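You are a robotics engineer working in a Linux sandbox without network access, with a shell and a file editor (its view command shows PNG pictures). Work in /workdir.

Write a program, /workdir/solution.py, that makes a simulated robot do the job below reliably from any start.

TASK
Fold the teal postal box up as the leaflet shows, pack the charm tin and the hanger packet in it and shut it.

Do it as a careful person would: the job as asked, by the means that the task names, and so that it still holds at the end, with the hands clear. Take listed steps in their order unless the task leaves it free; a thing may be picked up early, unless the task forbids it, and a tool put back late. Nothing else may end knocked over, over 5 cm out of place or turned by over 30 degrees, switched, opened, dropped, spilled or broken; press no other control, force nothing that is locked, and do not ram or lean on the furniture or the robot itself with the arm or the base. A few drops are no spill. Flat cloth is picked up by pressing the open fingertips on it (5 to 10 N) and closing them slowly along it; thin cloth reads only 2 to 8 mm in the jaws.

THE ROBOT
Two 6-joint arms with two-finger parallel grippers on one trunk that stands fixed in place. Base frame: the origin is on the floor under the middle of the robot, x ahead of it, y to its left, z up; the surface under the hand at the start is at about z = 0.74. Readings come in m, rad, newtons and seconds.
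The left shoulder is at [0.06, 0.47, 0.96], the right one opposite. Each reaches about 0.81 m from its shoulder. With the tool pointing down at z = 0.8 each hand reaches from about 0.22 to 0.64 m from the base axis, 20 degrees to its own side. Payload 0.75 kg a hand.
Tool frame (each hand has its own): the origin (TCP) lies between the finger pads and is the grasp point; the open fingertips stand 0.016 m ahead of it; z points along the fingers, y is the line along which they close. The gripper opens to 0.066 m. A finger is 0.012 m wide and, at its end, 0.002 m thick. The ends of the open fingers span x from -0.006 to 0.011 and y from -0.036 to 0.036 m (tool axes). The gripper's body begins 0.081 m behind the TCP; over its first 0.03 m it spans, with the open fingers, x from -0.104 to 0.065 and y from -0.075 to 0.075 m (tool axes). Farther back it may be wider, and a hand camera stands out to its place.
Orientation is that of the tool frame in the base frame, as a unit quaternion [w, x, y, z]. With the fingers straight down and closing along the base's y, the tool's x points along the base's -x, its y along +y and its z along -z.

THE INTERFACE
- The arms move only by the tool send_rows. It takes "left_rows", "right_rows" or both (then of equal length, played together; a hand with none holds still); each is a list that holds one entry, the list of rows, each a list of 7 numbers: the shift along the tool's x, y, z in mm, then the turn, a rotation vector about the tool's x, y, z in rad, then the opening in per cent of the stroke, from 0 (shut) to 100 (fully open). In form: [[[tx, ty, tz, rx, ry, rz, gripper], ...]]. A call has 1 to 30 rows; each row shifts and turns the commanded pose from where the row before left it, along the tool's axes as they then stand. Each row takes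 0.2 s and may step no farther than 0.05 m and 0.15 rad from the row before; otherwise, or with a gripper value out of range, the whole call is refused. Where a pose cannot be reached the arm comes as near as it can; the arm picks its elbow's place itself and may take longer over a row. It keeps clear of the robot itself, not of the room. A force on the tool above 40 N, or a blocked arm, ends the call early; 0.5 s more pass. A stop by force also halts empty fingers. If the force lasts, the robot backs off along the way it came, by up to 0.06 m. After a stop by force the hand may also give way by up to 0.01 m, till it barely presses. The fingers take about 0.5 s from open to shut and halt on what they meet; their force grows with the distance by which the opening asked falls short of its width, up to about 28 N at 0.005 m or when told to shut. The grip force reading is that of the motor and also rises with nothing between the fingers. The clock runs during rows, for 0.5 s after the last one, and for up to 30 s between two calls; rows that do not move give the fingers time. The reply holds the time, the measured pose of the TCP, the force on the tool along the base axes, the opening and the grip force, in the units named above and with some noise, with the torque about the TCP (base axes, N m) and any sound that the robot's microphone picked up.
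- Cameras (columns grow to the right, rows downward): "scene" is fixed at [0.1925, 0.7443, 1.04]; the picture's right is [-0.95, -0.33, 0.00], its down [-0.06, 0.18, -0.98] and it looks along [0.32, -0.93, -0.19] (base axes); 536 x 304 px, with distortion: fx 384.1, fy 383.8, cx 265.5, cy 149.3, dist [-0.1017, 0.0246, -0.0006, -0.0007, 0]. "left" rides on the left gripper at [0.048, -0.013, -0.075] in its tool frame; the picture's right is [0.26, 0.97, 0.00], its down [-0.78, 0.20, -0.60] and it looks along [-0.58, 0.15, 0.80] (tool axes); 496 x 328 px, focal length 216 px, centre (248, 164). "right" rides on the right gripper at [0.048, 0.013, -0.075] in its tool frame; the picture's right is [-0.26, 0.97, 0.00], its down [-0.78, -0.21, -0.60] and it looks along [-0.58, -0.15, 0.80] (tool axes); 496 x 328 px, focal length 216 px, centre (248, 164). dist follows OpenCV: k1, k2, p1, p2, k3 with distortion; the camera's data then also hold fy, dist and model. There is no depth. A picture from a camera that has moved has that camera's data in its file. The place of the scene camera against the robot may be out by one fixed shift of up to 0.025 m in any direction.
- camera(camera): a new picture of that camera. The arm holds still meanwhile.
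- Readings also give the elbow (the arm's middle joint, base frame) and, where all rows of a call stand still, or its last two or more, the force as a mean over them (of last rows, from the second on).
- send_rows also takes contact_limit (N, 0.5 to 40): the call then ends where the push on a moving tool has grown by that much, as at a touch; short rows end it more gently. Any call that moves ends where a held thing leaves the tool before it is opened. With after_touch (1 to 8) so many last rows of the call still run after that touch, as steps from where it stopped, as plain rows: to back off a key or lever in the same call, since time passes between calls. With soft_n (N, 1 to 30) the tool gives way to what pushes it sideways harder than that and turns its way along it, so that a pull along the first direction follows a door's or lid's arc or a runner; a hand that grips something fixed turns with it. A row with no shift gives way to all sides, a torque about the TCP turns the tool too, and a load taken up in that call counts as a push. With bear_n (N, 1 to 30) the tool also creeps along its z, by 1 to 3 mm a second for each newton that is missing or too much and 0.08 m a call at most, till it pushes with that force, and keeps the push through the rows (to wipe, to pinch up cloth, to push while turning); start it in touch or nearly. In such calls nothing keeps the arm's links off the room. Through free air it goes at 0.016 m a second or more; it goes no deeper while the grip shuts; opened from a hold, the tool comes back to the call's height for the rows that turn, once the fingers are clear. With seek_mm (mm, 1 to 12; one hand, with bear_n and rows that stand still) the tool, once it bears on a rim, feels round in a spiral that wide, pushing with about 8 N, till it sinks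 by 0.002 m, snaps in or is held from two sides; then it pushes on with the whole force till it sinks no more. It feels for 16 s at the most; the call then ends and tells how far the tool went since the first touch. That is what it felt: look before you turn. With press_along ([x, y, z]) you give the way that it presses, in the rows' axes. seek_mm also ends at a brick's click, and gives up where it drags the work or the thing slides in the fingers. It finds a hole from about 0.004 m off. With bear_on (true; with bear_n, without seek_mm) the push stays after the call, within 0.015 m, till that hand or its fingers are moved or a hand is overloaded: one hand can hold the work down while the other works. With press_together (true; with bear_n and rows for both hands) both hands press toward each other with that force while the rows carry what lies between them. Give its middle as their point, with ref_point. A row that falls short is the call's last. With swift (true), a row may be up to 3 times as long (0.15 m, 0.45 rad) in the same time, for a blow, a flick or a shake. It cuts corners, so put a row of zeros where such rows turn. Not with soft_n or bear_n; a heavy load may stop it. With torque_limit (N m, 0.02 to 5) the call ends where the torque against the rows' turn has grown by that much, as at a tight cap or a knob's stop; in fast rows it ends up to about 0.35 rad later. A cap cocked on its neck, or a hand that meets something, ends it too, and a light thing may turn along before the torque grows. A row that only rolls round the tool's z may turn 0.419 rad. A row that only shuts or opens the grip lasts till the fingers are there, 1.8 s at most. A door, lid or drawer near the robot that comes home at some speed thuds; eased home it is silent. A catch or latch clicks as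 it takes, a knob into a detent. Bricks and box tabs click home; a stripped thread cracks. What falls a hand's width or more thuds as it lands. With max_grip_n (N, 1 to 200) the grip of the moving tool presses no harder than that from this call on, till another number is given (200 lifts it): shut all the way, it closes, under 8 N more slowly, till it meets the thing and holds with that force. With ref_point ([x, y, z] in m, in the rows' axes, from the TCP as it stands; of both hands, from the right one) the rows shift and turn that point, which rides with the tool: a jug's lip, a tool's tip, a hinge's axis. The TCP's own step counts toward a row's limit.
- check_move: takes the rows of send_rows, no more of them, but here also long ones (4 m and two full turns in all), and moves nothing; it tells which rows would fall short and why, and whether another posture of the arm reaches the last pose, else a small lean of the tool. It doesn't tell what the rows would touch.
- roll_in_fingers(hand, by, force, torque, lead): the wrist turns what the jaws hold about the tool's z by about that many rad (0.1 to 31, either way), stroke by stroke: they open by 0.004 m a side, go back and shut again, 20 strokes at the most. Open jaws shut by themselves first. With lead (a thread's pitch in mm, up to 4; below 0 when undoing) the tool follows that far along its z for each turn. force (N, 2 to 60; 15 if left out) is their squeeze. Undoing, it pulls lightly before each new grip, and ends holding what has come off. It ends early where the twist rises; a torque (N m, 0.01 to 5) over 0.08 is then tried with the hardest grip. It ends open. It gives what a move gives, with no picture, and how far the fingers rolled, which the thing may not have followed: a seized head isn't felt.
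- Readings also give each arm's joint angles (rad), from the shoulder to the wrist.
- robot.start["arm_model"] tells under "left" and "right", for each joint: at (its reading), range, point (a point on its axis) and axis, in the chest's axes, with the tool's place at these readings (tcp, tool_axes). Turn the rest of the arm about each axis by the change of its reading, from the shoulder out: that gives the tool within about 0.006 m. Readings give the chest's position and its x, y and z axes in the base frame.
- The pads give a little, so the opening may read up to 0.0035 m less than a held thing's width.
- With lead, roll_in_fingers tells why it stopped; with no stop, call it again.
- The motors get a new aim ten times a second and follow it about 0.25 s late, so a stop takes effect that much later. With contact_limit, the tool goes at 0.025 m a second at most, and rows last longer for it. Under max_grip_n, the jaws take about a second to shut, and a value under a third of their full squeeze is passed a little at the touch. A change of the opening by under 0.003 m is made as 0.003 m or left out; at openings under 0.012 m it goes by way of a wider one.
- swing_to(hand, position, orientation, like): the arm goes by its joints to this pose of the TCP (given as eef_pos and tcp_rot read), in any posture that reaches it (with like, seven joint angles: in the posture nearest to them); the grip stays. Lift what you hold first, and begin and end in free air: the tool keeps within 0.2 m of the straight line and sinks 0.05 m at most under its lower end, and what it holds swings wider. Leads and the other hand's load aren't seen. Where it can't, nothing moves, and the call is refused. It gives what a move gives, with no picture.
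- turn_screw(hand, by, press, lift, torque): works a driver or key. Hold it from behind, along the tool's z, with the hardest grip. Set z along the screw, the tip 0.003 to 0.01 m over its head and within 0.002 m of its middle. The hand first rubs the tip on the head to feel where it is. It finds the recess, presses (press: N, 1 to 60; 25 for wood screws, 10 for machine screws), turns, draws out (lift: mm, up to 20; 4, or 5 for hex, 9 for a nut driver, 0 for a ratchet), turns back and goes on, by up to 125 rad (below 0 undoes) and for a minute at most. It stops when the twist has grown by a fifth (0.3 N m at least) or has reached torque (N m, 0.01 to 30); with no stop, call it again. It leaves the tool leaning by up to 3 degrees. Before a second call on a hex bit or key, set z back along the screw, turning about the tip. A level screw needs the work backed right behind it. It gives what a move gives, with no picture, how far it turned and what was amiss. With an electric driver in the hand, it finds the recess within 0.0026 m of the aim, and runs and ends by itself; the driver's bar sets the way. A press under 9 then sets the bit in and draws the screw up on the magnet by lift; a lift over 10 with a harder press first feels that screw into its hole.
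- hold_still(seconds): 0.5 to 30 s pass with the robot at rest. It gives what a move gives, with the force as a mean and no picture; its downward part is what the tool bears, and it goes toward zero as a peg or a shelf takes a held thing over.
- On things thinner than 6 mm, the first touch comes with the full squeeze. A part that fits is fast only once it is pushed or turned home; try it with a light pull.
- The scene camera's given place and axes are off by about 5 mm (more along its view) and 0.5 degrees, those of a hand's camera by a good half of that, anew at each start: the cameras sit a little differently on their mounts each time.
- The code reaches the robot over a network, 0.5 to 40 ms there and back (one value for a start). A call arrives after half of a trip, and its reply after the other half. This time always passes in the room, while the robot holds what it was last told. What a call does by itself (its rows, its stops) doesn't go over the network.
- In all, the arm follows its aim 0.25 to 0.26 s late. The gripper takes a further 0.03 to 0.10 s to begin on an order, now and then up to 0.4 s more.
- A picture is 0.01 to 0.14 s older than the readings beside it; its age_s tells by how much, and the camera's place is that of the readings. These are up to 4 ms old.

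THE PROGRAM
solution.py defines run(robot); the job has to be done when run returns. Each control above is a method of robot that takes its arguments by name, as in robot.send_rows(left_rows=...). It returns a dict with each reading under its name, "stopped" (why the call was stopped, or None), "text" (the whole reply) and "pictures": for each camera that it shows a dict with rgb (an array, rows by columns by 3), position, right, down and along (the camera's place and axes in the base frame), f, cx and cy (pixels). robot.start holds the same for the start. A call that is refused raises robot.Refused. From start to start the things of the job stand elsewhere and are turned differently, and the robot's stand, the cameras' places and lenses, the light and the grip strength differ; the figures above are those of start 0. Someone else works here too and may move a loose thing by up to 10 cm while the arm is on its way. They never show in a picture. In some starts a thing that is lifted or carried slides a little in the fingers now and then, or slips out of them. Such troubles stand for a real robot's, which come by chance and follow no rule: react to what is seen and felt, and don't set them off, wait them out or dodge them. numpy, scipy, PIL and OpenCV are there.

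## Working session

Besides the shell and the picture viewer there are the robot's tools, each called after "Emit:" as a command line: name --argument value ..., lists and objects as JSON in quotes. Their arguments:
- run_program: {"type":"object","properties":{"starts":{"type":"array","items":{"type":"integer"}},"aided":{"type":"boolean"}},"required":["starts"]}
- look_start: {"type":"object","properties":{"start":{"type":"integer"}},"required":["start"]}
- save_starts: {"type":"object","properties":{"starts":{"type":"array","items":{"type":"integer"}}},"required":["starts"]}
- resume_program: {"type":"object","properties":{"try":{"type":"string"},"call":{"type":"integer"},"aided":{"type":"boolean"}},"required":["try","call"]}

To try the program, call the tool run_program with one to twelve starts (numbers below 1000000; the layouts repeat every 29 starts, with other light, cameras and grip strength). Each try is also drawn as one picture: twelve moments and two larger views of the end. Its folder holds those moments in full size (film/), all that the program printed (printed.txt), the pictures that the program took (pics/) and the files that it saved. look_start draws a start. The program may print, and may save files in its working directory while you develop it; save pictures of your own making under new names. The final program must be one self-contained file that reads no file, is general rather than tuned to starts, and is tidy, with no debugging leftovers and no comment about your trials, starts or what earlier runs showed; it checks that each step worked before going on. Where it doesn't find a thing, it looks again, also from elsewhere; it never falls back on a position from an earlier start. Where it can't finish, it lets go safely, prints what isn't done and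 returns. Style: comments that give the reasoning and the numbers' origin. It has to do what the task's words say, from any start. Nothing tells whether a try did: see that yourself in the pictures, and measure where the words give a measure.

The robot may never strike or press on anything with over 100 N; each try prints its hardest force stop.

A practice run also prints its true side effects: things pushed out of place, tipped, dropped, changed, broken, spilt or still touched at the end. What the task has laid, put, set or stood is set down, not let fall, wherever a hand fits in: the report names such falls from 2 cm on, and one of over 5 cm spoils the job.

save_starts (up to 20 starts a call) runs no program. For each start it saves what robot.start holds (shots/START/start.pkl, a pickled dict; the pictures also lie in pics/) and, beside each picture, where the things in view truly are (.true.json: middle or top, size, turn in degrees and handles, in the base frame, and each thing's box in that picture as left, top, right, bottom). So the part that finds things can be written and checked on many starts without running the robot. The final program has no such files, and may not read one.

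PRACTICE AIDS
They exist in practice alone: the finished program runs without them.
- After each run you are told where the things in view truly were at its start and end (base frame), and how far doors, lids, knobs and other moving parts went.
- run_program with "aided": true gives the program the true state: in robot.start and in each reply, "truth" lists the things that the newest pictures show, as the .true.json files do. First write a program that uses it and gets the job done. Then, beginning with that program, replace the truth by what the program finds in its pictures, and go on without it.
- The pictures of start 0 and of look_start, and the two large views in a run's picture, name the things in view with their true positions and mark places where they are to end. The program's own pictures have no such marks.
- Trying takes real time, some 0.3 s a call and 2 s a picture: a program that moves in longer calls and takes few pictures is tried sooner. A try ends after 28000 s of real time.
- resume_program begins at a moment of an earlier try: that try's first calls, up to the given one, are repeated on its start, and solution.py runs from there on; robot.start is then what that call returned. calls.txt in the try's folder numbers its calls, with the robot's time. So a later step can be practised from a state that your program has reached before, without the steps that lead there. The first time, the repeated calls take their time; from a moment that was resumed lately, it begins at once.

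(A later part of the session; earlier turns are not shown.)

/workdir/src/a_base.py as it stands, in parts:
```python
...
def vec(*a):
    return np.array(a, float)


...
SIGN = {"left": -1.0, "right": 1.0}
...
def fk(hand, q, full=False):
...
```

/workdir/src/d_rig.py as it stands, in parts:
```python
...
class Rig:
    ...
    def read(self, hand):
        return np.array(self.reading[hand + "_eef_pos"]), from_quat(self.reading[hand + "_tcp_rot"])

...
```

```bash
cd /workdir; cat src/c_see.py src/z_dev.py tmp/cal.py tmp/e.py
```

```text
# ---------------------------------------------------------------- pictures
def sample(image, xy):
    return ndimage.map_coordinates(image, [xy[..., 1], xy[..., 0]], order=1, cval=np.nan)


class View:
    """One picture with the readings that belong to it."""

    def __init__(self, camera, picture, reading):
        self.camera = camera
        self.rgb = np.asarray(picture["rgb"])
        self.size = self.rgb.shape[1::-1]
        self.focal = vec(picture["f"], picture.get("fy", picture["f"]))
        self.centre = vec(picture["cx"], picture["cy"])
        self.dist = np.asarray(picture.get("dist", np.zeros(5)), float)
        axes = np.column_stack([picture["right"], picture["down"], picture["along"]])
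        self.given = np.array(picture["position"], float), Rotation.from_matrix(axes).as_matrix()
        self.arms = {h: (np.array(reading[h + "_eef_pos"]), from_quat(reading[h + "_tcp_rot"]),
                         np.delete(reading[h + "_joint angles"], 2), reading[h + "_grip_width"]) for h in HANDS}
        smooth = cv2.GaussianBlur(self.rgb.astype(np.float32), (0, 0), 0.6)
        self.light = smooth.sum(-1)
        self.teal = (smooth[..., 1] + 0.5 * smooth[..., 2] - 1.5 * smooth[..., 0]) / (self.light + 30)
        self.t, self.R = self.given
        self.slip = np.zeros(6)

    def project(self, points, t=None, R=None):
        q = (points - (self.t if t is None else t)) @ (self.R if R is None else R)
        xy = q[..., :2] / np.maximum(q[..., 2:], 1e-3)
        if self.dist.any():
            k1, k2, p1, p2, _ = self.dist
            x, y = xy[..., 0], xy[..., 1]
            r2 = np.minimum(x * x + y * y, 1.5)
            k = 1 + k1 * r2 + k2 * r2 * r2
            xy = np.stack([x * k + 2 * p1 * x * y + p2 * (r2 + 2 * x * x),
                           y * k + p1 * (r2 + 2 * y * y) + 2 * p2 * x * y], -1)
        return xy * self.focal + self.centre

    def rays(self, pixels):
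        seen = (np.asarray(pixels, float) - self.centre) / self.focal
        xy = seen
        for _ in range(5 if self.dist.any() else 0):
            r2 = (xy * xy).sum(-1, keepdims=True)
            xy = seen / (1 + self.dist[0] * r2 + self.dist[1] * r2 * r2)
        return np.concatenate([xy, np.ones_like(xy[..., :1])], -1) @ self.R.T

    def on_plane(self, pixels, z):
        d = self.rays(pixels)
        return self.t + d * ((z - self.t[2]) / np.minimum(d[..., 2:], -1e-6))


def nominal_mount(hand):
    s = -SIGN[hand]
    along = unit(vec(-0.5762, s * 0.153, 0.8028))
    right = vec(s * 0.2563, 0.9666, 0)
    right = unit(right - along * (right @ along))
    return vec(0.048, -s * 0.0125, -0.075), np.column_stack([right, np.cross(along, right), along])


def find_step(image, xy, normal, reach, usable=None, rising=False):
    """Strongest fall of image along each normal within reach px: offset, size, level before and after."""
    ks = np.arange(-reach - 2.0, reach + 2.01, 0.5)
    line = xy[:, None] + normal[:, None] * ks[None, :, None]
    values = sample(image, line) * (-1 if rising else 1)
    if usable is not None:
        values[~(sample(usable, line) > 0.99)] = np.nan
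    fall = np.nan_to_num(values[:, :-8] - values[:, 8:])
    j = (fall * (1 - 0.25 * np.abs(ks[4:-4]) / reach)).argmax(1)
    part = np.take_along_axis(values, j[:, None] + np.arange(9), 1)
    size = np.nan_to_num(part[:, 0] - part[:, -1])
    share = np.clip((part - part[:, -1:]) / np.maximum(size, 1e-6)[:, None], 0, 1)
    offset = ks[j] + 0.5 * (share.sum(1) - 0.5)
    size[np.isnan(offset)] = 0
    return np.nan_to_num(offset), size, np.nan_to_num(part[:, 0]), np.nan_to_num(part[:, -1])


class Eyes:
    """Joint offsets and camera mounts of this start, and the fit of the box model to pictures."""
    ARM = {"left": 0, "right": 12}
    SCENE, COUNT = 24, 30

    def __init__(self):
        self.x = np.zeros(self.COUNT)
        arm = np.r_[np.radians([2, 1, 1, 5, 2, 3]), [0.003] * 3, [0.004] * 3]
        self.info = np.diag(1 / np.r_[arm, arm, [0.015] * 3, [0.008] * 3] ** 2)

    def offsets(self, hand):
        return self.x[self.ARM[hand]:][:6]

    def mount(self, hand):
        t, R = nominal_mount(hand)
        x = self.x[self.ARM[hand] + 6:][:6]
        return t + x[:3], expm(x[3:]) @ R

    def true_pose(self, hand, p, R, q):
        p0, R0 = fk(hand, q)
        p1, R1 = fk(hand, q + self.offsets(hand))
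        turn = R1 @ R0.T
        return p1 + turn @ (p - p0), turn @ R

    def place(self, view):
        """Set the view's camera pose; return how it shifts and turns with each unknown (6 x COUNT)."""
        J = np.zeros((6, self.COUNT))
        if view.camera == "scene":
            x = self.x[self.SCENE:]
            t, R = view.given[0] + x[:3], expm(x[3:]) @ view.given[1]
            J[:, self.SCENE:] = np.eye(6)
        else:
            h, i = view.camera, self.ARM[view.camera]
            p, Rt = self.true_pose(h, *view.arms[h][:3])
            tm, Rm = self.mount(h)
            t, R = p + Rt @ tm, Rt @ Rm
            _, _, axes, points = fk(h, view.arms[h][2] + self.offsets(h), True)
            J[:3, i:i + 6], J[3:, i:i + 6] = np.cross(axes, t - points).T, axes.T
            J[:3, i + 6:i + 9], J[3:, i + 9:i + 12] = Rt, Rt
        view.t, view.R = t + view.slip[:3], expm(view.slip[3:]) @ R
        return J

    def mask(self, view):
        """1 where the picture isn't covered by the robot's own fingers or hands."""
        self.place(view)
        free = np.ones(view.rgb.shape[:2], np.float32)
        for h in HANDS:
            p, R = self.true_pose(h, *view.arms[h][:3])
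            parts = [finger(view.arms[h][3], s, True) for s in (-1, 1)]
            if h != view.camera:
                parts += HAND_BODY
            for part in parts:
                if h == view.camera:
                    tm, Rm = self.mount(h)
                    hulls = [view.project(part[k], tm, Rm) for k in (slice(0, 8), slice(4, 12), slice(8, 16))]
                    grow = 3
                else:
                    world = p + part @ R.T
                    if ((world - view.t) @ view.R[:, 2]).min() < 0.01:
                        continue
                    hulls, grow = [view.project(world)], 5
                for xy in hulls:
                    hull = cv2.convexHull(np.clip(xy, -5000, 5000).round().astype(np.int32))
                    cv2.fillConvexPoly(free, hull, 0)
                    cv2.polylines(free, [hull], True, 0, grow)
        view.free = free

    def fit_mount(self, hand, views):
        """The fingers' dark outline tells where the camera sits on its hand."""
        i = self.ARM[hand] + 6
        prior = np.diag(self.info)[i:i + 6].copy()
        for reach in (16, 10, 6, 4, 3, 3):
            t, R = self.mount(hand)
            rows, errors = [], []
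            for view in views:
                bright = np.log(view.light + 30)
                for side in (-1, 1):
                    corners = finger(view.arms[hand][3], side)
                    xy = view.project(corners, t, R)
                    hull = cv2.convexHull(xy.astype(np.float32), returnPoints=False)[:, 0]
                    for a, b in np.sort(np.column_stack([hull, np.roll(hull, -1)])):
                        if a > 3 or np.linalg.norm(xy[a] - xy[b]) < 5:
                            continue
                        s = np.linspace(0.25, 0.75, 4) if b < 4 else np.linspace(0.03, 0.85, 10)
                        points = corners[a] + np.outer(s, corners[b] - corners[a])
                        n = unit((xy[b] - xy[a])[::-1] * [1, -1])
                        n = np.tile(n * np.sign(n @ (xy[a] - xy.mean(0))), (len(s), 1))
                        at = view.project(points, t, R)
                        rough, size, _, _ = find_step(bright, at, n, reach, rising=True)
                        fine = find_step(view.light, at + n * rough[:, None], n, 1, rising=True)[0]
                        g = pixel_gradient(view, points, n, t, R)
                        rows.append(-np.hstack([g, np.cross(points - t, g)])[size > 0.6])
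                        errors.append((rough + fine)[size > 0.6])
            A, e = np.vstack(rows), np.concatenate(errors)
            step = np.zeros(6)
            for _ in range(6):
                w = 1 / (1 + ((e - A @ step) / max(0.5, reach / 5)) ** 2) / len(views) / 0.3
                H = (A.T * w) @ A
                step = np.linalg.solve(H + np.diag(prior), (A.T * w) @ e - prior * self.x[i:i + 6])
            self.x[i:i + 6] += step
        self.info[i:i + 6, i:i + 6] += H

    def outline(self, view, box, reach):
        """Compare the box's outline with the picture: offsets in px and their derivatives."""
        frames = box.frames()
        Rs = np.array([f[0] for f in frames.values()])[EDGE_PANEL]
        ts = np.array([f[1] for f in frames.values()])[EDGE_PANEL]
        mid = ts + np.einsum("nij,nj->ni", Rs, EDGE_POINT)
        along = np.einsum("nij,nj->ni", Rs, EDGE_ALONG)
        out = np.einsum("nij,nj->ni", Rs, EDGE_OUT)
        across = np.cross(mid - view.t, along)
        across *= np.sign((across * out).sum(1))[:, None]
        across /= np.linalg.norm(across, axis=1)[:, None]
        points = mid + Rs[:, :, 2] * (np.sign((across * Rs[:, :, 2]).sum(1)) * CARD / 2)[:, None]
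        depth = (points - view.t) @ view.R[:, 2]
        xy = view.project(points)
        k = np.flatnonzero((depth > 0.02) & (xy > 2).all(1) & (xy < np.array(view.size) - 3).all(1))
        k = k[sample(view.free, xy[k]) > 0.99]
        n = (view.project(points[k] + along[k] * 1e-3) - xy[k])[:, ::-1] * [1, -1]
        n /= np.linalg.norm(n, axis=1)[:, None] + 1e-12
        n *= np.sign(((view.project(points[k] + across[k] * 1e-3) - xy[k]) * n).sum(1))[:, None]
        clear = np.ones(len(k), bool)
        for gap in (1.0, 3.5):
            clear &= cast(frames, view.t, view.rays(xy[k] + n * gap))[0] < 0
        k, n = k[clear], n[clear]
        offset, size, inside, outside = find_step(view.teal, xy[k], n, reach, view.free)
        good = (size > 0.15) & (inside > 0.1) & (outside < 0.05)
        expected = len(k)
        k, n, offset = k[good], n[good], offset[good]
        g = pixel_gradient(view, points[k], n, view.t, view.R)
        by_camera = -np.hstack([g, np.cross(points[k] - view.t, g)])
        by_box = np.zeros((len(k), len(box.x)))
        by_box[:, :3], by_box[:, 3:6] = g, np.cross(points[k] - box.x[:3], g)
        for j, name in enumerate(HINGES):
            R, t = frames[name]
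            lever = points[k] - (t + R @ PANELS[name].hinge)
            by_box[:, 6 + j] = np.cross(lever, g) @ (R @ PANELS[name].axis) * MOVES[EDGE_PANEL[k], j]
        view.edges = xy[k], n, offset, expected
        return offset, by_camera, by_box

    def fit(self, views, box, spread, reaches=(8, 5, 3, 2, 2), slip=(0.0005, 0.0015), learn=False):
        """Fit box (and, with learn, the calibration) to the views; spread: the prior's sigmas for box.x."""
        start, start_x = box.x.copy(), self.x.copy()
        box = box.copy()
        nb, nc = len(box.x), self.COUNT
        prior = np.zeros((nb + nc + 6 * len(views),) * 2)
        prior[:nb, :nb] = np.diag(1 / np.asarray(spread) ** 2)
        prior[nb:nb + nc, nb:nb + nc] = self.info * (1 if learn else 1e6)
        prior[nb + nc:, nb + nc:] = np.diag(np.tile(np.repeat(1 / np.square(slip), 3), len(views)))
        for view in views:
            self.mask(view)
        for reach in reaches:
            blocks, errors = [], []
            for i, view in enumerate(views):
                J = self.place(view)
                e, by_camera, by_box = self.outline(view, box, reach)
                A = np.zeros((len(e), len(prior)))
                A[:, :nb], A[:, nb:nb + nc] = by_box, by_camera @ J
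                A[:, nb + nc + 6 * i:][:, :6] = by_camera
                blocks.append(A)
                errors.append(e)
            A, e = np.vstack(blocks), np.concatenate(errors)
            now = np.concatenate([box.x - start, self.x - start_x] + [view.slip for view in views])
            step = np.zeros(len(prior))
            for scale in np.array([1.5, 1, 0.6, 0.4, 0.3]) * max(reach, 2):
                w = 1 / (1 + ((e - A @ step) / scale) ** 2) ** 2
                H = (A.T * w) @ A + prior
                step = np.linalg.solve(H, (A.T * w) @ e - prior @ now)
            box.x += step[:nb]
            self.x += step[nb:nb + nc]
            for i, view in enumerate(views):
                view.slip = view.slip + step[nb + nc + 6 * i:][:6]
        cov = np.linalg.inv(H)
        if learn:
            self.info = np.linalg.inv(cov[nb:nb + nc, nb:nb + nc])
        box.sigma = np.sqrt(np.diag(cov)[:nb])
        for view in views:
            self.place(view)
            view.matched = int((np.abs(self.outline(view, box, 2)[0]) < 1.2).sum())
            view.expected = view.edges[3]
        box.match = sum(v.matched for v in views) / max(1, sum(v.expected for v in views))
        return box


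def pixel_gradient(view, points, normals, t, R):
    """How many px each point's image moves along its normal for a metre of the point's motion."""
    base = view.project(points, t, R)
    return np.column_stack([((view.project(points + d * 1e-4, t, R) - base) * normals).sum(1) for d in np.eye(3)]) * 1e4


def spread(shift=0.003, yaw=1.0, others=0.01, **creases):
    """Prior sigmas: metres for the place on the table, degrees for yaw and creases."""
    return np.r_[shift, shift, 1e-4, 1e-3, 1e-3, np.radians([yaw] + [creases.get(n, others) for n in HINGES])]


def search_blank(views, near=None, radius=0.1, turns=range(0, 360, 4), cell=0.004):
    """Lay the flat blank's shape over the pictures, warped onto the table: (score, Box)."""
    centre = vec(0.4, 0) if near is None else near.x[:2]
    half = int((radius + 0.24) / cell)
    grid = np.arange(-half, half + 1) * cell
    gx, gy = np.meshgrid(centre[0] + grid, centre[1] + grid)
    points = np.stack([gx, gy, np.full_like(gx, TABLE + CARD)], -1)
    votes, voters = np.zeros(gx.shape, np.float32), np.zeros(gx.shape, np.float32)
    for view in views:
        xy = view.project(points)
        teal, light = sample(view.teal, xy), sample(view.light, xy)
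        known = (sample(view.free, xy) > 0.99) & ((points - view.t) @ view.R[:, 2] > 0.02)
        vote = np.where(known & (teal > 0.17), 1.0, np.where(known & (light > 150), -1.0, 0.0))
        votes += vote
        voters += np.abs(vote)
    evidence = votes / np.maximum(voters, 1)
    size = int(0.24 / cell)
    best = (-np.inf, None)
    flat = [p for n, p in PANELS.items() if near is None or all(abs(near[m]) < 20 for m in lineage(n))]
    for deg in turns:
        yaw = np.radians(deg) + (0 if near is None else near.x[5])
        shape = np.zeros((2 * size + 1,) * 2, np.float32)
        for panel in flat:
            cv2.fillConvexPoly(shape, ((panel.corners @ rz(yaw).T)[:, :2] / cell * 16 + size * 16).astype(np.int32),
                               1, shift=4)
        _, score, _, (i, j) = cv2.minMaxLoc(cv2.matchTemplate(evidence, shape, cv2.TM_CCORR))
        if score / shape.sum() > best[0]:
            best = score / shape.sum(), Box(gx[0, i + size], gy[j + size, 0], yaw)
    return best


import pickle, time
CHEAT = True
def draw(view, box, scale=2, name=None, gamma=0.8, crop=None):
    im = cv2.resize((255 * (view.rgb[..., ::-1] / 255.) ** gamma).astype('u1'), None, fx=scale, fy=scale, interpolation=cv2.INTER_CUBIC)
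    if box is not None:
        fr = box.frames()
        Rs = np.array([f[0] for f in fr.values()])[EDGE_PANEL]; ts = np.array([f[1] for f in fr.values()])[EDGE_PANEL]
        P = ts + np.einsum("nij,nj->ni", Rs, EDGE_POINT)
        vis = cast(fr, view.t, P - view.t)[1] > 1 - 0.006 / np.linalg.norm(P - view.t, axis=1)
        vis &= (P - view.t) @ view.R[:, 2] > 0.01
        for q in view.project(P[vis]): cv2.circle(im, tuple(np.clip((q + .5) * scale, -1e4, 1e4).astype(int)), 1, (0, 0, 255), -1)
    if name: cv2.imwrite(name, im)
    return im
TRUTH_NAMES = {'right side': 'sideR', 'left side': 'sideL', 'right front ear': 'fearR', 'left front ear': 'fearL', 'right back ear': 'bearR', 'left back ear': 'bearL',
  'front wall': 'front', 'wall top': 'top', 'inner wall': 'inner', 'back wall': 'back', 'lid': 'lid', 'lid flap': 'flap', 'right lid wing': 'wingR', 'left lid wing': 'wingL'}
def truth_box(truth, old=None):
    T = {t['name']: t for t in truth or []}
    b = T.get('teal postal box')
    box = old.copy() if old is not None else Box(0, 0, 0)
    if b:
        box.x[:2] = b['centre'][:2]; box.x[5] = np.radians(b['yaw']); box.tilt = b.get('tilt'); box.z = b['centre'][2]
    box.seen = []
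    for k, n in TRUTH_NAMES.items():
        if 'teal postal box ' + k in T: box[n] = T['teal postal box ' + k]['now']; box.seen.append(n)
    return box
import os, copy
np.set_printoptions(precision=1, suppress=True, linewidth=200)
class DevRig(Rig):
    """counts calls, keeps truth, saves checkpoints for resume_program"""
    def __init__(self, robot):
        self.n = 0; self.truth = robot.start.get('truth'); self.views = []; self.tb = None
        Rig.__init__(self, robot)
    def call(self, name, **args):
        self.n += 1
        r = getattr(self.robot, name)(**args)
        self.truth = r.get('truth', self.truth)
        if self.truth: self.tb = truth_box(self.truth, self.tb)
        if name != 'camera':
            with open('log.pkl', 'ab') as f:
                pickle.dump((self.n, {k: v for k, v in r.items() if k not in ('pictures', 'truth')}, plain(self.arms)), f)
            ex = [l for l in r['text'].split('\n') if not l.startswith(('left_', 'right_', 'chest', 'time_s')) and 'joints allow' not in l and 'stops so far' not in l]
            if ex or r['stopped']: print('  #%d' % self.n, [e[:150] for e in ex])
        return r
    def look(self, camera):
        r = self.call("camera", camera=camera)
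        rd = {k: v for k, v in self.reading.items() if k not in ('pictures', 'truth')}
        pickle.dump((camera, r['pictures'][camera], rd, self.eyes.x.copy(), None if self.tb is None else self.tb.x), open('v%04d.pkl' % self.n, 'wb'))
        v = View(camera, r['pictures'][camera], self.reading); v.n = self.n
        return v
    def checkpoint(self, tag, **extra):
        d = {k: v for k, v in self.__dict__.items() if k not in ('robot', 'reading', 'views')}
        pickle.dump((plain(d), plain(extra)), open('ck_%s.pkl' % tag, 'wb'))
        print('CHECKPOINT', tag, 'call', self.n)
    def restore(self, path):
        d, extra = pickle.load(open('/workdir/runs/' + path, 'rb'))
        self.__dict__.update(unplain(d))
        for a in self.arms.values():
            for k, v in Arm(a.hand).__dict__.items(): a.__dict__.setdefault(k, v)
        return unplain(extra)
def plain(o):
    if isinstance(o, dict): return {k: plain(v) for k, v in o.items()}
    if isinstance(o, (list, tuple)): return type(o)(plain(v) for v in o)
    if type(o).__name__ in globals() and hasattr(o, '__dict__') and not isinstance(o, type): return {'__cls__': type(o).__name__, 'd': plain(o.__dict__)}
    return o
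def unplain(o):
    if isinstance(o, dict):
        if '__cls__' in o:
            x = object.__new__(globals()[o['__cls__']]); x.__dict__.update(unplain(o['d'])); return x
        return {k: unplain(v) for k, v in o.items()}
    if isinstance(o, (list, tuple)): return type(o)(unplain(v) for v in o)
    return o
class DevJob(Job):
    def note(self, tag, hands=HANDS):
        g = self.rig; g.look(hands[0]); out = '%-7s#%d' % (tag, g.n)
        for h in hands:
            f = np.array(g.reading[h + '_force']); A = rz(self.box.x[5]) * [self.flip, 1, 1]
            out += ' %s %s e%s F%s' % ('F' if h == self.front_hand else 'L', self.local(tip_of(g.pose(h))), g.error(h) @ A * 1e3, (g.force(h) @ A).round().astype(int))
        print(out, delta(g))
    def observe(self, cameras, *a, **k):
        b = Job.observe(self, cameras, *a, **k)
        print('  seen #%d' % self.rig.n, b, 'm%.2f' % b.match, '| true', self.rig.tb, getattr(self.rig.tb, 'tilt', ''))
        return b
    def find_flat(self, *a, **k):
        if CHEAT: return self.cheat()
        Job.find_flat(self, *a, **k)
        print('  found #%d' % self.rig.n, self.box, 'm%.2f' % self.box.match, '| true', self.rig.tb)
    def chosen(self, score, option):
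        print('  chose', option, '%.3f' % score)
    def cheat(self):
        self.peek('cheat', ('left', 'right', 'scene')); self.box.x[5:] = self.rig.tb.x[5:]; self.box.x[:2] = self.rig.tb.x[:2] + [0.0018, -0.002]
    def peek(self, tag, cams=('scene',)):
        for c in cams: self.rig.look(c)
        print('  %s #%d' % (tag, self.rig.n), delta(self.rig))
    def save(self, tag):
        self.rig.checkpoint(tag, **{k: v for k, v in self.__dict__.items() if k != 'rig'})
def resume(robot, path):
    g = DevRig(robot); j = DevJob(g); j.__dict__.update(g.restore(path))
    return g, j
def delta(g):
    """what changed in the truth since it was last printed"""
    b = g.tb
    if b is None: return ''
    old = getattr(g, 'said', Box(0, 0, 0)); out = ''
    if np.abs(b.x[:2] - old.x[:2]).max() > 0.0015 or abs(np.sin(b.x[5] - old.x[5])) > 0.02: out = '(%.3f %.3f %.0f) ' % (*b.x[:2], np.degrees(b.x[5])); old.x[:6] = b.x[:6]
    for n in HINGES:
        if abs(b[n] - old[n]) > 1.2: out += '%s=%.0f ' % (n, b[n]); old[n] = b[n]
    g.said = old
    return out + ('tilt%s' % b.tilt if getattr(b, 'tilt', 0) else '')
PARK={'left':(vec(0.3,0.33,1.0),DOWN),'right':(vec(0.3,-0.33,1.0),DOWN)}
def devcal(g):
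    tb=truth_box(g.truth)
    c=tb.at(0,30,0)
    rng=np.random.default_rng(0)
    g.move(PARK);vs=[]
    for h in HANDS:
        s=-SIGN[h];k=0;own=[]
        while k<8:
            z=unit(vec(rng.uniform(-0.4,0.6),-s*rng.uniform(-0.1,0.9),-1))
            R=frame(z,x=rot(Z,-s*rng.uniform(-20,110))@-X)
            tgt=c+vec(*rng.uniform(-0.06,0.06,2),0)
            p=tgt-R@unit(vec(-0.25,0,1))*rng.uniform(0.16,0.28)-R@vec(0.048,0,-0.075)
            q,d=ik(h,p,R)
            if d>0.575 or p[2]<0.82 or q[4]>2.0 or q[4]<0.4 or p[0]<0.25 or p[0]>0.45 or abs(q[5])>2.7: continue
            k+=1
            g.move({h:(p,R)},widths={h:0.035 if k in (3,4) else 0.066},rows=3);own.append(g.look(h))
        g.move({h:PARK[h]})
        g.eyes.fit_mount(h,own[:5]);vs+=own
    vs.append(g.look('scene'))
    b=g.eyes.fit(vs,tb,spread(.01,3),reaches=(25,18,12,8,5,3,2,2),learn=True)
    print(b,b.match,tb,[v.matched*10//v.expected for v in vs])
    for h in HANDS: g.arms[h].aim=g.eyes.true_pose(h,*fk(h,g.arms[h].q),g.arms[h].q)
    return b
def lean(b,u,v,w,x=None,y=None):
    return frame(b.dir(u,v,w),x=None if x is None else b.dir(*x),y=None if y is None else b.dir(*y))
def rep(g,b,h,tag='',side=0):
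    print('%-8s#%d'%(tag,g.n),h[0],'tip',b.local(tip_of(g.pose(h),g.width(h),side)),'err',g.error(h)@rz(b.x[5])*1e3,'F',np.array(g.reading[h+'_force'])@rz(b.x[5]),g.tb,getattr(g.tb,'tilt',''))
def touch(g,b,h,u,v,R,width=0,side=0,z0=8):
    g.move({h:tip_pose(b.at(u,v,z0),R,width,side)},step=0.006);g.settle(h,tries=2)
    z=z0;last=None
    while z>-4:
        z-=1.5
        g.move({h:tip_pose(b.at(u,v,z),R,width,side)})
        now=b.local(tip_of(g.pose(h),g.width(h),side))[2]
        if last is not None and last-now<0.4 and now-z>1.0: break
        last=now
    return now
def run(robot):
    g=DevRig(robot);rng=np.random.default_rng(1);data={h:[] for h in HANDS}
    g.move({h:(vec(0.3,-SIGN[h]*0.22,0.98),DOWN) for h in HANDS})
    qs={h:ik(h,*g.arms[h].command)[0] for h in HANDS}
    for k in range(150):
        paths={}
        n=int(rng.integers(1,5))
        for h in HANDS:
            s=-SIGN[h]
            while True:
                if k%6==0:
                    R=frame(vec(rng.uniform(-0.5,0.5),-s*rng.uniform(-0.1,1.0),-1),x=rot(Z,rng.uniform(0,360))@X)
                    q=ik(h,vec(rng.uniform(0.27,0.44),s*rng.uniform(0.11,0.25),rng.uniform(0.83,0.92)),R)[0]
                else: q=qs[h]+rng.normal(0,1,6)*[0.003,0.01,0.01,0.03,0.03][k%6-1]
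                p,R=fk(h,q)
                if joint_margin(h,(p,R))>0.1 and p[2]>0.815 and gap_to_stand(hand_points((p,R),0.066))>0.03 and (s*hand_points((p,R),0.066)[:,1]).min()>0.02 and hand_points((p,R),0.066)[:,0].max()<0.53 and abs(q[5]-qs[h][5])<2.5: break
            paths[h]=qs[h],q;qs[h]=q
        n=max(n,*(int(np.abs(b-a).max()/0.06)+1 for a,b in paths.values()))
        for first in range(0,n,30):
            rows={}
            for h,(a,b) in paths.items():
                out=[]
                for i in range(first,min(n,first+30)):
                    (p0,R0),(p1,R1)=g.arms[h].command,fk(h,a+(b-a)*(i+1)/n);g.arms[h].command=p1,R1
                    out.append([float(v) for v in (*(R0.T@(p1-p0)*1000),*logm(R0.T@R1),100)])
                rows[h+'_rows']=[out]
            r=g.call('send_rows',**rows)
        r2=g.call('hold_still',seconds=1.5) if k%5==0 else r
        for h in HANDS: data[h].append([*qs[h],*ik(h,np.array(r[h+'_eef_pos']),from_quat(r[h+'_tcp_rot']))[0],*ik(h,np.array(r2[h+'_eef_pos']),from_quat(r2[h+'_tcp_rot']))[0],n,*np.delete(r[h+'_joint angles'],2)])
    pickle.dump(data,open('fr.pkl','wb'))
```

```bash
cd /workdir; cat > tmp/fr2.py <<'E'
import pickle,numpy as np,sys
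np.set_printoptions(precision=2,suppress=True,linewidth=200)
for s in (10,2):
  D=pickle.load(open('runs/042_start%d/fr.pkl'%s,'rb'))
  for h in D:
    d=np.array(D[h]);qc=d[:,:6];qr=d[:,6:12];q2=d[:,12:18];n=d[:,18];qj=d[:,19:]
    e=np.degrees((qr-qc+np.pi)%(2*np.pi)-np.pi);dq=np.degrees(np.diff(qc,axis=0,prepend=qc[:1]))
    print(s,h,'creep',np.degrees(np.abs(q2-qr)[::5]).mean(0),'joint reading-ik',np.degrees(qj-qr).mean(0),np.degrees(qj-qr).std(0))
    if s==10 and h=='left':
      for i in range(0,42): print(int(n[i]),dq[i],e[i])
E
python3 tmp/fr2.py
```

```text
10 left creep [0.03 0.04 0.06 0.11 0.07 0.15] joint reading-ik [-0.   -0.    0.01  0.04  0.   -0.08] [0.04 0.05 0.06 0.1  0.08 0.12]
15 [0. 0. 0. 0. 0. 0.] [-0.14 -0.59 -0.65  0.22  0.8  -0.22]
3 [-0.32 -0.03 -0.07  0.04  0.04  0.36] [ 0.03 -0.43 -0.2   0.43 -0.04 -0.74]
4 [ 0.1   0.06 -0.7  -0.39 -0.04 -0.54] [-0.01 -0.44  0.31 -0.18  0.24  0.52]
2 [ 0.18 -0.47  0.42 -0.29  0.5  -0.61] [-0.2   0.01 -0.03 -0.02 -0.27  0.18]
2 [-1.9   0.34 -0.8   0.4   1.31 -2.83] [ 0.22 -0.31  0.65 -0.25 -0.51  0.51]
3 [ 1.54 -0.59 -2.55 -0.19 -0.77  1.33] [-0.03  0.27  0.39 -0.06  0.3  -0.01]
37 [-13.75   5.45 -16.02  17.6   35.76  38.81] [ 0.09 -0.75  0.73 -0.   -0.55 -0.11]
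2 [-0.15 -0.26  0.3  -0.02 -0.12  0.02] [ 0.17 -0.5   0.44  0.19 -0.49 -0.19]
3 [ 0.38  0.87 -0.87 -1.41  0.35  1.46] [-0.17 -0.68  0.68  0.48 -0.41 -0.17]
2 [ 0.3  -0.23  0.16 -0.1  -0.48 -0.18] [-0.12 -0.39  0.44  0.41  0.15  0.04]
4 [ 0.88 -0.72 -0.39  0.73  0.49 -1.99] [ 0.    0.33  0.48 -0.23 -0.18  0.54]
3 [-2.02  0.28 -3.67 -0.    1.55 -0.41] [ 0.2   0.11  0.67 -0.08 -0.28  0.15]
26 [  7.18   4.85   2.7    6.08 -25.58 -86.2 ] [-0.04 -0.57 -0.14 -0.14  0.01  0.17]
2 [ 0.03 -0.16  0.49  0.15 -0.2  -0.13] [-0.04 -0.36 -0.15 -0.24 -0.06  0.26]
4 [ 0.02 -0.93  0.64  0.1   0.31 -0.61] [ 0.11  0.54 -0.07 -0.47 -0.49  0.76]
2 [-0.73  1.07 -0.56 -0.17  0.29 -0.37] [ 0.3  -0.55  0.52 -0.36 -0.29  0.67]
4 [ 0.1  -0.5   1.29 -0.56 -0.23 -1.14] [ 0.13 -0.08 -0.19 -0.04 -0.06  0.3 ]
2 [ 0.69 -0.69 -3.47  0.72  0.45 -2.43] [ 0.01  0.7   0.53 -0.15  0.    0.16]
31 [  0.32 -19.73  32.39  26.84 -20.81  56.74] [ 0.02  0.43 -0.11  0.11 -0.19 -0.57]
1 [-0.3  -0.18  0.01 -0.23  0.   -0.01] [ 0.27  0.32 -0.12 -0.05 -0.09 -0.2 ]
1 [-0.42  0.49 -0.02 -1.02  0.36  0.49] [ 0.24 -0.14  0.08  0.34 -0.47 -0.27]
1 [-0.39 -0.8  -0.13 -0.5   0.57  0.08] [ 0.25  0.28  0.27 -0.48 -0.15  0.87]
2 [-1.02 -0.27 -0.83 -1.21  0.24 -0.5 ] [ 0.32  0.41  0.54 -0.27 -0.1   0.44]
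2 [-1.09 -1.39 -0.63 -0.2  -2.41 -0.06] [ 0.34  0.15  0.92 -0.05 -0.11  0.17]
19 [-17.7   21.75 -10.34  21.58  35.78  62.03] [ 0.23 -0.66  0.6   0.1  -0.19 -0.74]
2 [-0.09  0.03  0.11  0.01 -0.14 -0.1 ] [ 0.3  -0.49  0.31  0.1   0.11 -0.34]
3 [ 0.47 -0.61  0.33 -0.28  0.39  0.58] [ 0.03  0.18 -0.15  0.36 -0.1  -0.35]
1 [ 0.26  0.43  1.22 -0.96 -0.31  0.76] [ 0.07 -0.29 -0.13  0.83 -0.01 -0.6 ]
3 [ 2.61 -0.    1.7  -1.55 -0.32 -0.17] [-0.11 -0.27 -0.31  0.72  0.15 -0.25]
2 [-0.44 -0.33 -2.91  0.32  0.4  -1.49] [ 0.28  0.04  0.4   0.15  0.03 -0.08]
29 [ 24.94  -3.69 -14.89 -75.91  -2.67  22.2 ] [0.12 0.72 0.34 0.19 0.38 0.47]
1 [ 0.05 -0.06  0.17 -0.11  0.05  0.07] [ 0.08  0.71 -0.    0.18  0.33  0.3 ]
4 [ 0.03 -0.63 -0.65 -0.32 -0.39  0.62] [ 0.11  0.68  0.34 -0.08  0.42  0.26]
3 [ 1.22  0.52 -0.16  0.02 -0.28 -0.45] [ 0.05  0.04  0.52 -0.18  0.29  0.71]
1 [ 2.76  1.23 -0.72  0.46  0.04 -0.4 ] [-0.01 -0.68  0.57 -0.27  0.19  0.13]
4 [ 0.45  1.07  0.28  0.49  1.01 -1.14] [ 0.07 -0.65  0.18 -0.52 -0.07  0.77]
20 [-27.34   5.46  -6.12  68.13  -8.31  27.56] [ 0.17 -0.79  0.86  0.03 -0.14 -0.4 ]
1 [-0.22 -0.11  0.29 -0.22 -0.14 -0.03] [-0.01 -0.54  0.44  0.48  0.11 -0.44]
4 [ 0.88  1.31 -0.44  0.03  0.8  -0.85] [-0.12 -0.5   0.43  0.22  0.14 -0.16]
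3 [-0.71  0.33  1.07  0.69  0.57  0.01] [ 0.22 -0.73  0.02  0.15 -0.4  -0.45]
2 [ 0.22  2.09 -1.94 -0.96 -1.32 -2.57] [-0.06 -0.71  0.74  0.26  0.08  0.26]
2 [-1.26  1.54  1.8   1.6  -0.91  0.13] [ 0.18 -0.68 -0.23  0.02  0.21 -0.18]
10 right creep [0.03 0.05 0.08 0.1  0.07 0.1 ] joint reading-ik [-0.   -0.    0.01  0.01  0.02 -0.05] [0.05 0.04 0.06 0.1  0.08 0.12]
2 left creep [0.03 0.04 0.06 0.07 0.08 0.07] joint reading-ik [-0.   -0.01  0.    0.03 -0.   -0.08] [0.05 0.05 0.05 0.09 0.08 0.1 ]
2 right creep [0.03 0.06 0.06 0.09 0.07 0.1 ] joint reading-ik [-0.01  0.    0.01  0.03  0.01 -0.07] [0.04 0.05 0.06 0.1  0.08 0.1 ]
```

```bash
cd /workdir; cat > tmp/fr2.py <<'E'
import pickle,numpy as np,sys
exec(open('src/a_base.py').read())
np.set_printoptions(precision=2,suppress=True,linewidth=200)
def grav(h,q):
    p,R,ax,pts=fk(h,q,True)
    m=[(pts[1]+pts[2])/2,(pts[2]+pts[3])/2,pts[3]+R[:,2]*0.08]
    # torque per joint from unit masses
    T=np.array([[np.cross(c-pts[j],-Z)@ax[j]*(j<=k) for j in range(6)] for c,k in zip(m,(1,2,5))])
    return T
for s in (10,2):
  D=pickle.load(open('runs/042_start%d/fr.pkl'%s,'rb'))
  for h in D:
    d=np.array(D[h]);qc=d[:,:6];qr=d[:,6:12]
    e=np.degrees((qr-qc+np.pi)%(2*np.pi)-np.pi);dq=np.degrees(np.diff(qc,axis=0,prepend=qc[:1]))
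    T=np.array([np.array([0.5,1,1.3])@grav(h,q) for q in qc])
    print(s,h)
    for j in range(6):
        def model(x):
            F,b,gq,k,Fg=x;out=[];st=0
            for i in range(len(e)):
                f=F+Fg*abs(T[i,j]);st=np.clip(st-k*dq[i,j],-f,f);out.append(b+gq*T[i,j]+st)
            return np.array(out)
        r=least_squares(lambda x:np.r_[(model(x)-e[:,j])[1:],x[2]*.01,x[4]*.01],[0.4,0,0,1,0],loss='soft_l1',f_scale=.2)
        res=(model(r.x)-e[:,j])
        print('  j',j,'F b g k Fg',r.x,'res %.2f'%res.std(),'big %.2f'%res[::6].std(),'raw %.2f'%e[:,j].std(),'T range',T[:,j].min().round(2),T[:,j].max().round(2),'autocorr %.2f'%np.corrcoef(res[1:],res[:-1])[0,1])
E
python3 tmp/fr2.py
```

```text
10 left
  j 0 F b g k Fg [-1.67  1.68  0.    0.13  0.  ] res 0.17 big 0.15 raw 0.17 T range 0.0 0.0 autocorr 0.27
  j 1 F b g k Fg [ 0.37 -0.7   0.88  1.11  0.31] res 0.14 big 0.14 raw 0.53 T range 0.51 1.07 autocorr 0.58
  j 2 F b g k Fg [ 0.21  0.51 -1.21  1.14  0.38] res 0.27 big 0.26 raw 0.43 T range 0.31 0.51 autocorr 0.69
  j 3 F b g k Fg [ 0.18 -0.08 -3.58  1.24 -0.89] res 0.26 big 0.21 raw 0.31 T range -0.06 0.03 autocorr 0.38
  j 4 F b g k Fg [ 0.26  0.17  1.06  0.81 -1.71] res 0.28 big 0.28 raw 0.35 T range -0.05 0.05 autocorr 0.64
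  j 5 F b g k Fg [ 0.14 -0.03 -0.    1.47  0.  ] res 0.30 big 0.28 raw 0.32 T range -0.0 0.0 autocorr 0.30
10 right
  j 0 F b g k Fg [ 0.11 -0.1  -0.    0.77  0.  ] res 0.12 big 0.10 raw 0.16 T range 0.0 0.0 autocorr 0.57
  j 1 F b g k Fg [ 0.3  -0.32  0.69  1.08  0.44] res 0.17 big 0.18 raw 0.59 T range 0.54 0.99 autocorr 0.58
  j 2 F b g k Fg [-0.26 -0.8   1.45  1.1   1.37] res 0.19 big 0.19 raw 0.39 T range 0.26 0.53 autocorr 0.48
  j 3 F b g k Fg [-1.49  1.32  3.52  0.08  6.94] res 0.31 big 0.25 raw 0.32 T range -0.05 0.02 autocorr 0.44
  j 4 F b g k Fg [-4.5   4.75  1.35  0.61 -3.04] res 0.27 big 0.23 raw 0.28 T range -0.05 0.04 autocorr 0.33
  j 5 F b g k Fg [ 0.1  -0.08  0.    0.38  0.  ] res 0.33 big 0.31 raw 0.34 T range -0.0 0.0 autocorr 0.41
2 left
  j 0 F b g k Fg [-0.48  0.42  0.    0.09  0.  ] res 0.19 big 0.20 raw 0.19 T range 0.0 0.0 autocorr 0.30
  j 1 F b g k Fg [ 0.32 -0.79  0.94  1.08  0.34] res 0.16 big 0.17 raw 0.52 T range 0.51 1.07 autocorr 0.51
  j 2 F b g k Fg [ 0.7   0.64 -1.32  1.15 -0.78] res 0.27 big 0.24 raw 0.40 T range 0.31 0.51 autocorr 0.74
  j 3 F b g k Fg [-21.    21.28  -1.75   0.11  -4.75] res 0.29 big 0.23 raw 0.30 T range -0.06 0.03 autocorr 0.28
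  j 4 F b g k Fg [0.17 0.22 1.76 0.95 0.15] res 0.26 big 0.22 raw 0.31 T range -0.05 0.05 autocorr 0.63
  j 5 F b g k Fg [ 0.15 -0.17  0.    1.49  0.  ] res 0.30 big 0.22 raw 0.33 T range -0.0 0.0 autocorr 0.31
2 right
  j 0 F b g k Fg [ 0.16 -0.06  0.    0.9   0.  ] res 0.13 big 0.12 raw 0.19 T range 0.0 0.0 autocorr 0.48
  j 1 F b g k Fg [ 0.35 -0.24  0.59  1.11  0.36] res 0.17 big 0.19 raw 0.58 T range 0.54 0.99 autocorr 0.47
  j 2 F b g k Fg [-0.39 -0.69  1.45  1.15  1.59] res 0.20 big 0.22 raw 0.37 T range 0.26 0.53 autocorr 0.41
  j 3 F b g k Fg [-8.72  8.86  5.55  0.49  9.94] res 0.31 big 0.31 raw 0.32 T range -0.05 0.02 autocorr 0.31
  j 4 F b g k Fg [-0.87  1.18  1.16  0.57 -3.51] res 0.28 big 0.26 raw 0.29 T range -0.05 0.04 autocorr 0.22
  j 5 F b g k Fg [ 0.12 -0.13  0.    0.74  0.  ] res 0.32 big 0.34 raw 0.34 T range -0.0 0.0 autocorr 0.18
```

```bash
cd /workdir; cat > tmp/fr3.py <<'E'
import pickle,numpy as np,sys
exec(open('src/a_base.py').read())
np.set_printoptions(precision=2,suppress=True,linewidth=200)
def grav(h,q):
    p,R,ax,pts=fk(h,q,True)
    m=[(pts[1]+pts[2])/2,(pts[2]+pts[3])/2,pts[3]+R[:,2]*0.08]
    return np.array([[np.cross(c-pts[j],-Z)@ax[j]*(j<=k) for j in range(6)] for c,k in zip(m,(1,2,5))])
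for s in (10,2):
  D=pickle.load(open('runs/042_start%d/fr.pkl'%s,'rb'))
  for h in D:
    d=np.array(D[h]);qc=d[:,:6];qr=d[:,6:12]
    P=[fk(h,q,True) for q in qc];c0=vec(0.33,-SIGN[h]*0.13,1.02)
    # joint change for a rigid base-frame offset
    M=[]
    for p,R,ax,pts in P:
        J=np.vstack([np.cross(ax,p-pts).T,ax.T]);B=np.eye(6);B[:3,3:]=np.cross(np.eye(3),p-c0).T
        M.append(np.linalg.solve(J,B))
    M=np.array(M)
    T=np.array([np.array([0.5,1,1.3])@grav(h,q) for q in qc])
    e=np.degrees((qr-qc+np.pi)%(2*np.pi)-np.pi);dq=np.degrees(np.diff(qc,axis=0,prepend=qc[:1]))
    def model(x):
        F,Fg,gq=x[6:12],x[12:18],x[18:24];out=[];st=np.zeros(6)
        for i in range(len(e)):
            f=F+Fg*abs(T[i]);st=np.clip(st-dq[i]*x[24],-f,f);out.append(gq*T[i]+st)
        return np.array(out)+np.degrees(M@(x[:6]*np.r_[[1e-3]*3,[np.pi/180]*3]))
    r=least_squares(lambda x:np.r_[(model(x)-e)[1:].ravel(),x[12:24]*.05],np.r_[np.zeros(6),[.1,.5,.3,.2,.2,.2],np.zeros(12),1],loss='soft_l1',f_scale=.2)
    res=model(r.x)-e
    pe=np.array([np.cross(ax,p-pts).T@np.radians(z) for (p,R,ax,pts),z in zip(P,res)])*1e3
    print(s,h,'off',r.x[:6],'F',r.x[6:12],'Fg',r.x[12:18],'g',r.x[18:24],'k %.2f'%r.x[24]);print('   res',res.std(0),'mm',pe.std(0),'ac',np.array([np.corrcoef(res[1:,j],res[:-1,j])[0,1] for j in range(6)]))
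E
python3 tmp/fr3.py
```

```text
10 left off [ 0.11 -0.27  8.68 -0.88 -0.78  0.03] F [0.11 0.4  0.27 0.18 0.21 0.12] Fg [ 0.    0.31  0.21 -0.66 -0.22  0.  ] g [ 0.    1.12  0.72  4.71  2.59 -0.  ] k 1.09
   res [0.12 0.14 0.26 0.23 0.28 0.28] mm [1.08 0.72 1.26] ac [0.56 0.57 0.7  0.29 0.63 0.23]
10 right off [ 1.41  0.29  7.52  0.71 -0.79  0.03] F [ 0.11  0.2  -0.14  0.12  0.18  0.13] Fg [ 0.    0.57  1.17 -0.67 -0.89 -0.  ] g [0.   1.06 0.93 4.18 3.33 0.  ] k 1.06
   res [0.12 0.17 0.19 0.25 0.21 0.31] mm [0.68 0.68 0.98] ac [0.6  0.66 0.52 0.38 0.38 0.37]
2 left off [ 0.68 -0.16  8.57 -0.97 -0.63  0.06] F [0.13 0.35 0.7  0.17 0.13 0.16] Fg [-0.    0.34 -0.82 -1.15  1.42 -0.  ] g [ 0.    0.97  1.05  5.47  4.77 -0.  ] k 1.09
   res [0.13 0.15 0.26 0.22 0.27 0.28] mm [1.19 0.8  1.36] ac [0.57 0.47 0.74 0.16 0.65 0.23]
2 right off [ 0.42 -0.04  7.02  0.78 -0.44 -0.08] F [0.16 0.24 0.13 0.2  0.14 0.15] Fg [-0.    0.49  0.42 -0.98  1.74 -0.  ] g [-0.    1.15  0.51  1.81  1.62  0.  ] k 1.09
   res [0.12 0.18 0.21 0.25 0.21 0.3 ] mm [0.68 0.9  1.05] ac [0.43 0.54 0.47 0.22 0.32 0.04]
```

```bash
cd /workdir; cat >> tmp/fr3.py <<'E'
    for part in (slice(0,50),slice(50,100),slice(100,150)):
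        A=np.degrees(M[part]*np.r_[[1e-3]*3,[np.pi/180]*3]).reshape(-1,6);print('     drift',np.linalg.lstsq(A,res[part].ravel(),rcond=None)[0])
    for j in range(6):
        best=[]
        for w in np.arange(1,120,0.5):
            A=np.column_stack([np.sin(w*qc[:,j]),np.cos(w*qc[:,j]),np.ones(150)]);c=np.linalg.lstsq(A,res[:,j],rcond=None)[0];best.append(((res[:,j]-A@c).std(),w))
        print('     j',j,'%.2f at w=%.1f'%min(best),end='')
    print()
E
python3 tmp/fr3.py | grep -v "^   res"
```

```text
10 left off [ 0.11 -0.27  8.68 -0.88 -0.78  0.03] F [0.11 0.4  0.27 0.18 0.21 0.12] Fg [ 0.    0.31  0.21 -0.66 -0.22  0.  ] g [ 0.    1.12  0.72  4.71  2.59 -0.  ] k 1.09
     drift [ 0.78 -0.21  0.72 -0.03 -0.08 -0.01]
     drift [ 0.2  -0.09  0.25 -0.01 -0.05 -0.01]
     drift [-0.95 -0.03 -0.97 -0.07  0.06  0.01]
     j 0 0.11 at w=38.0     j 1 0.12 at w=24.5     j 2 0.24 at w=5.5     j 3 0.22 at w=86.5     j 4 0.26 at w=89.5     j 5 0.26 at w=45.0
10 right off [ 1.41  0.29  7.52  0.71 -0.79  0.03] F [ 0.11  0.2  -0.14  0.12  0.18  0.13] Fg [ 0.    0.57  1.17 -0.67 -0.89 -0.  ] g [0.   1.06 0.93 4.18 3.33 0.  ] k 1.06
     drift [-0.28 -0.02 -0.42 -0.09  0.03  0.05]
     drift [ 0.2   0.52 -0.08  0.02 -0.02 -0.06]
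     drift [ 0.05 -0.56  0.38  0.1   0.03  0.07]
     j 0 0.11 at w=41.0     j 1 0.16 at w=81.5     j 2 0.18 at w=47.0     j 3 0.24 at w=43.5     j 4 0.20 at w=16.0     j 5 0.29 at w=6.0
2 left off [ 0.68 -0.16  8.57 -0.97 -0.63  0.06] F [0.13 0.35 0.7  0.17 0.13 0.16] Fg [-0.    0.34 -0.82 -1.15  1.42 -0.  ] g [ 0.    0.97  1.05  5.47  4.77 -0.  ] k 1.09
     drift [ 0.85 -0.11  0.54  0.    0.03 -0.01]
     drift [ 0.24 -0.16  0.23 -0.03 -0.04  0.02]
     drift [-1.    0.02 -0.91 -0.07  0.01  0.01]
     j 0 0.13 at w=91.5     j 1 0.14 at w=60.5     j 2 0.23 at w=4.5     j 3 0.21 at w=6.5     j 4 0.25 at w=1.0     j 5 0.27 at w=39.0
2 right off [ 0.42 -0.04  7.02  0.78 -0.44 -0.08] F [0.16 0.24 0.13 0.2  0.14 0.15] Fg [-0.    0.49  0.42 -0.98  1.74 -0.  ] g [-0.    1.15  0.51  1.81  1.62  0.  ] k 1.09
     drift [-0.17  0.01 -0.35 -0.09  0.02 -0.  ]
     drift [ 0.22  0.59  0.06  0.04 -0.05 -0.02]
     drift [-0.16 -0.65  0.23  0.04  0.05  0.04]
     j 0 0.12 at w=90.5     j 1 0.17 at w=1.0     j 2 0.20 at w=15.0     j 3 0.24 at w=28.0     j 4 0.20 at w=25.5     j 5 0.29 at w=7.0
```

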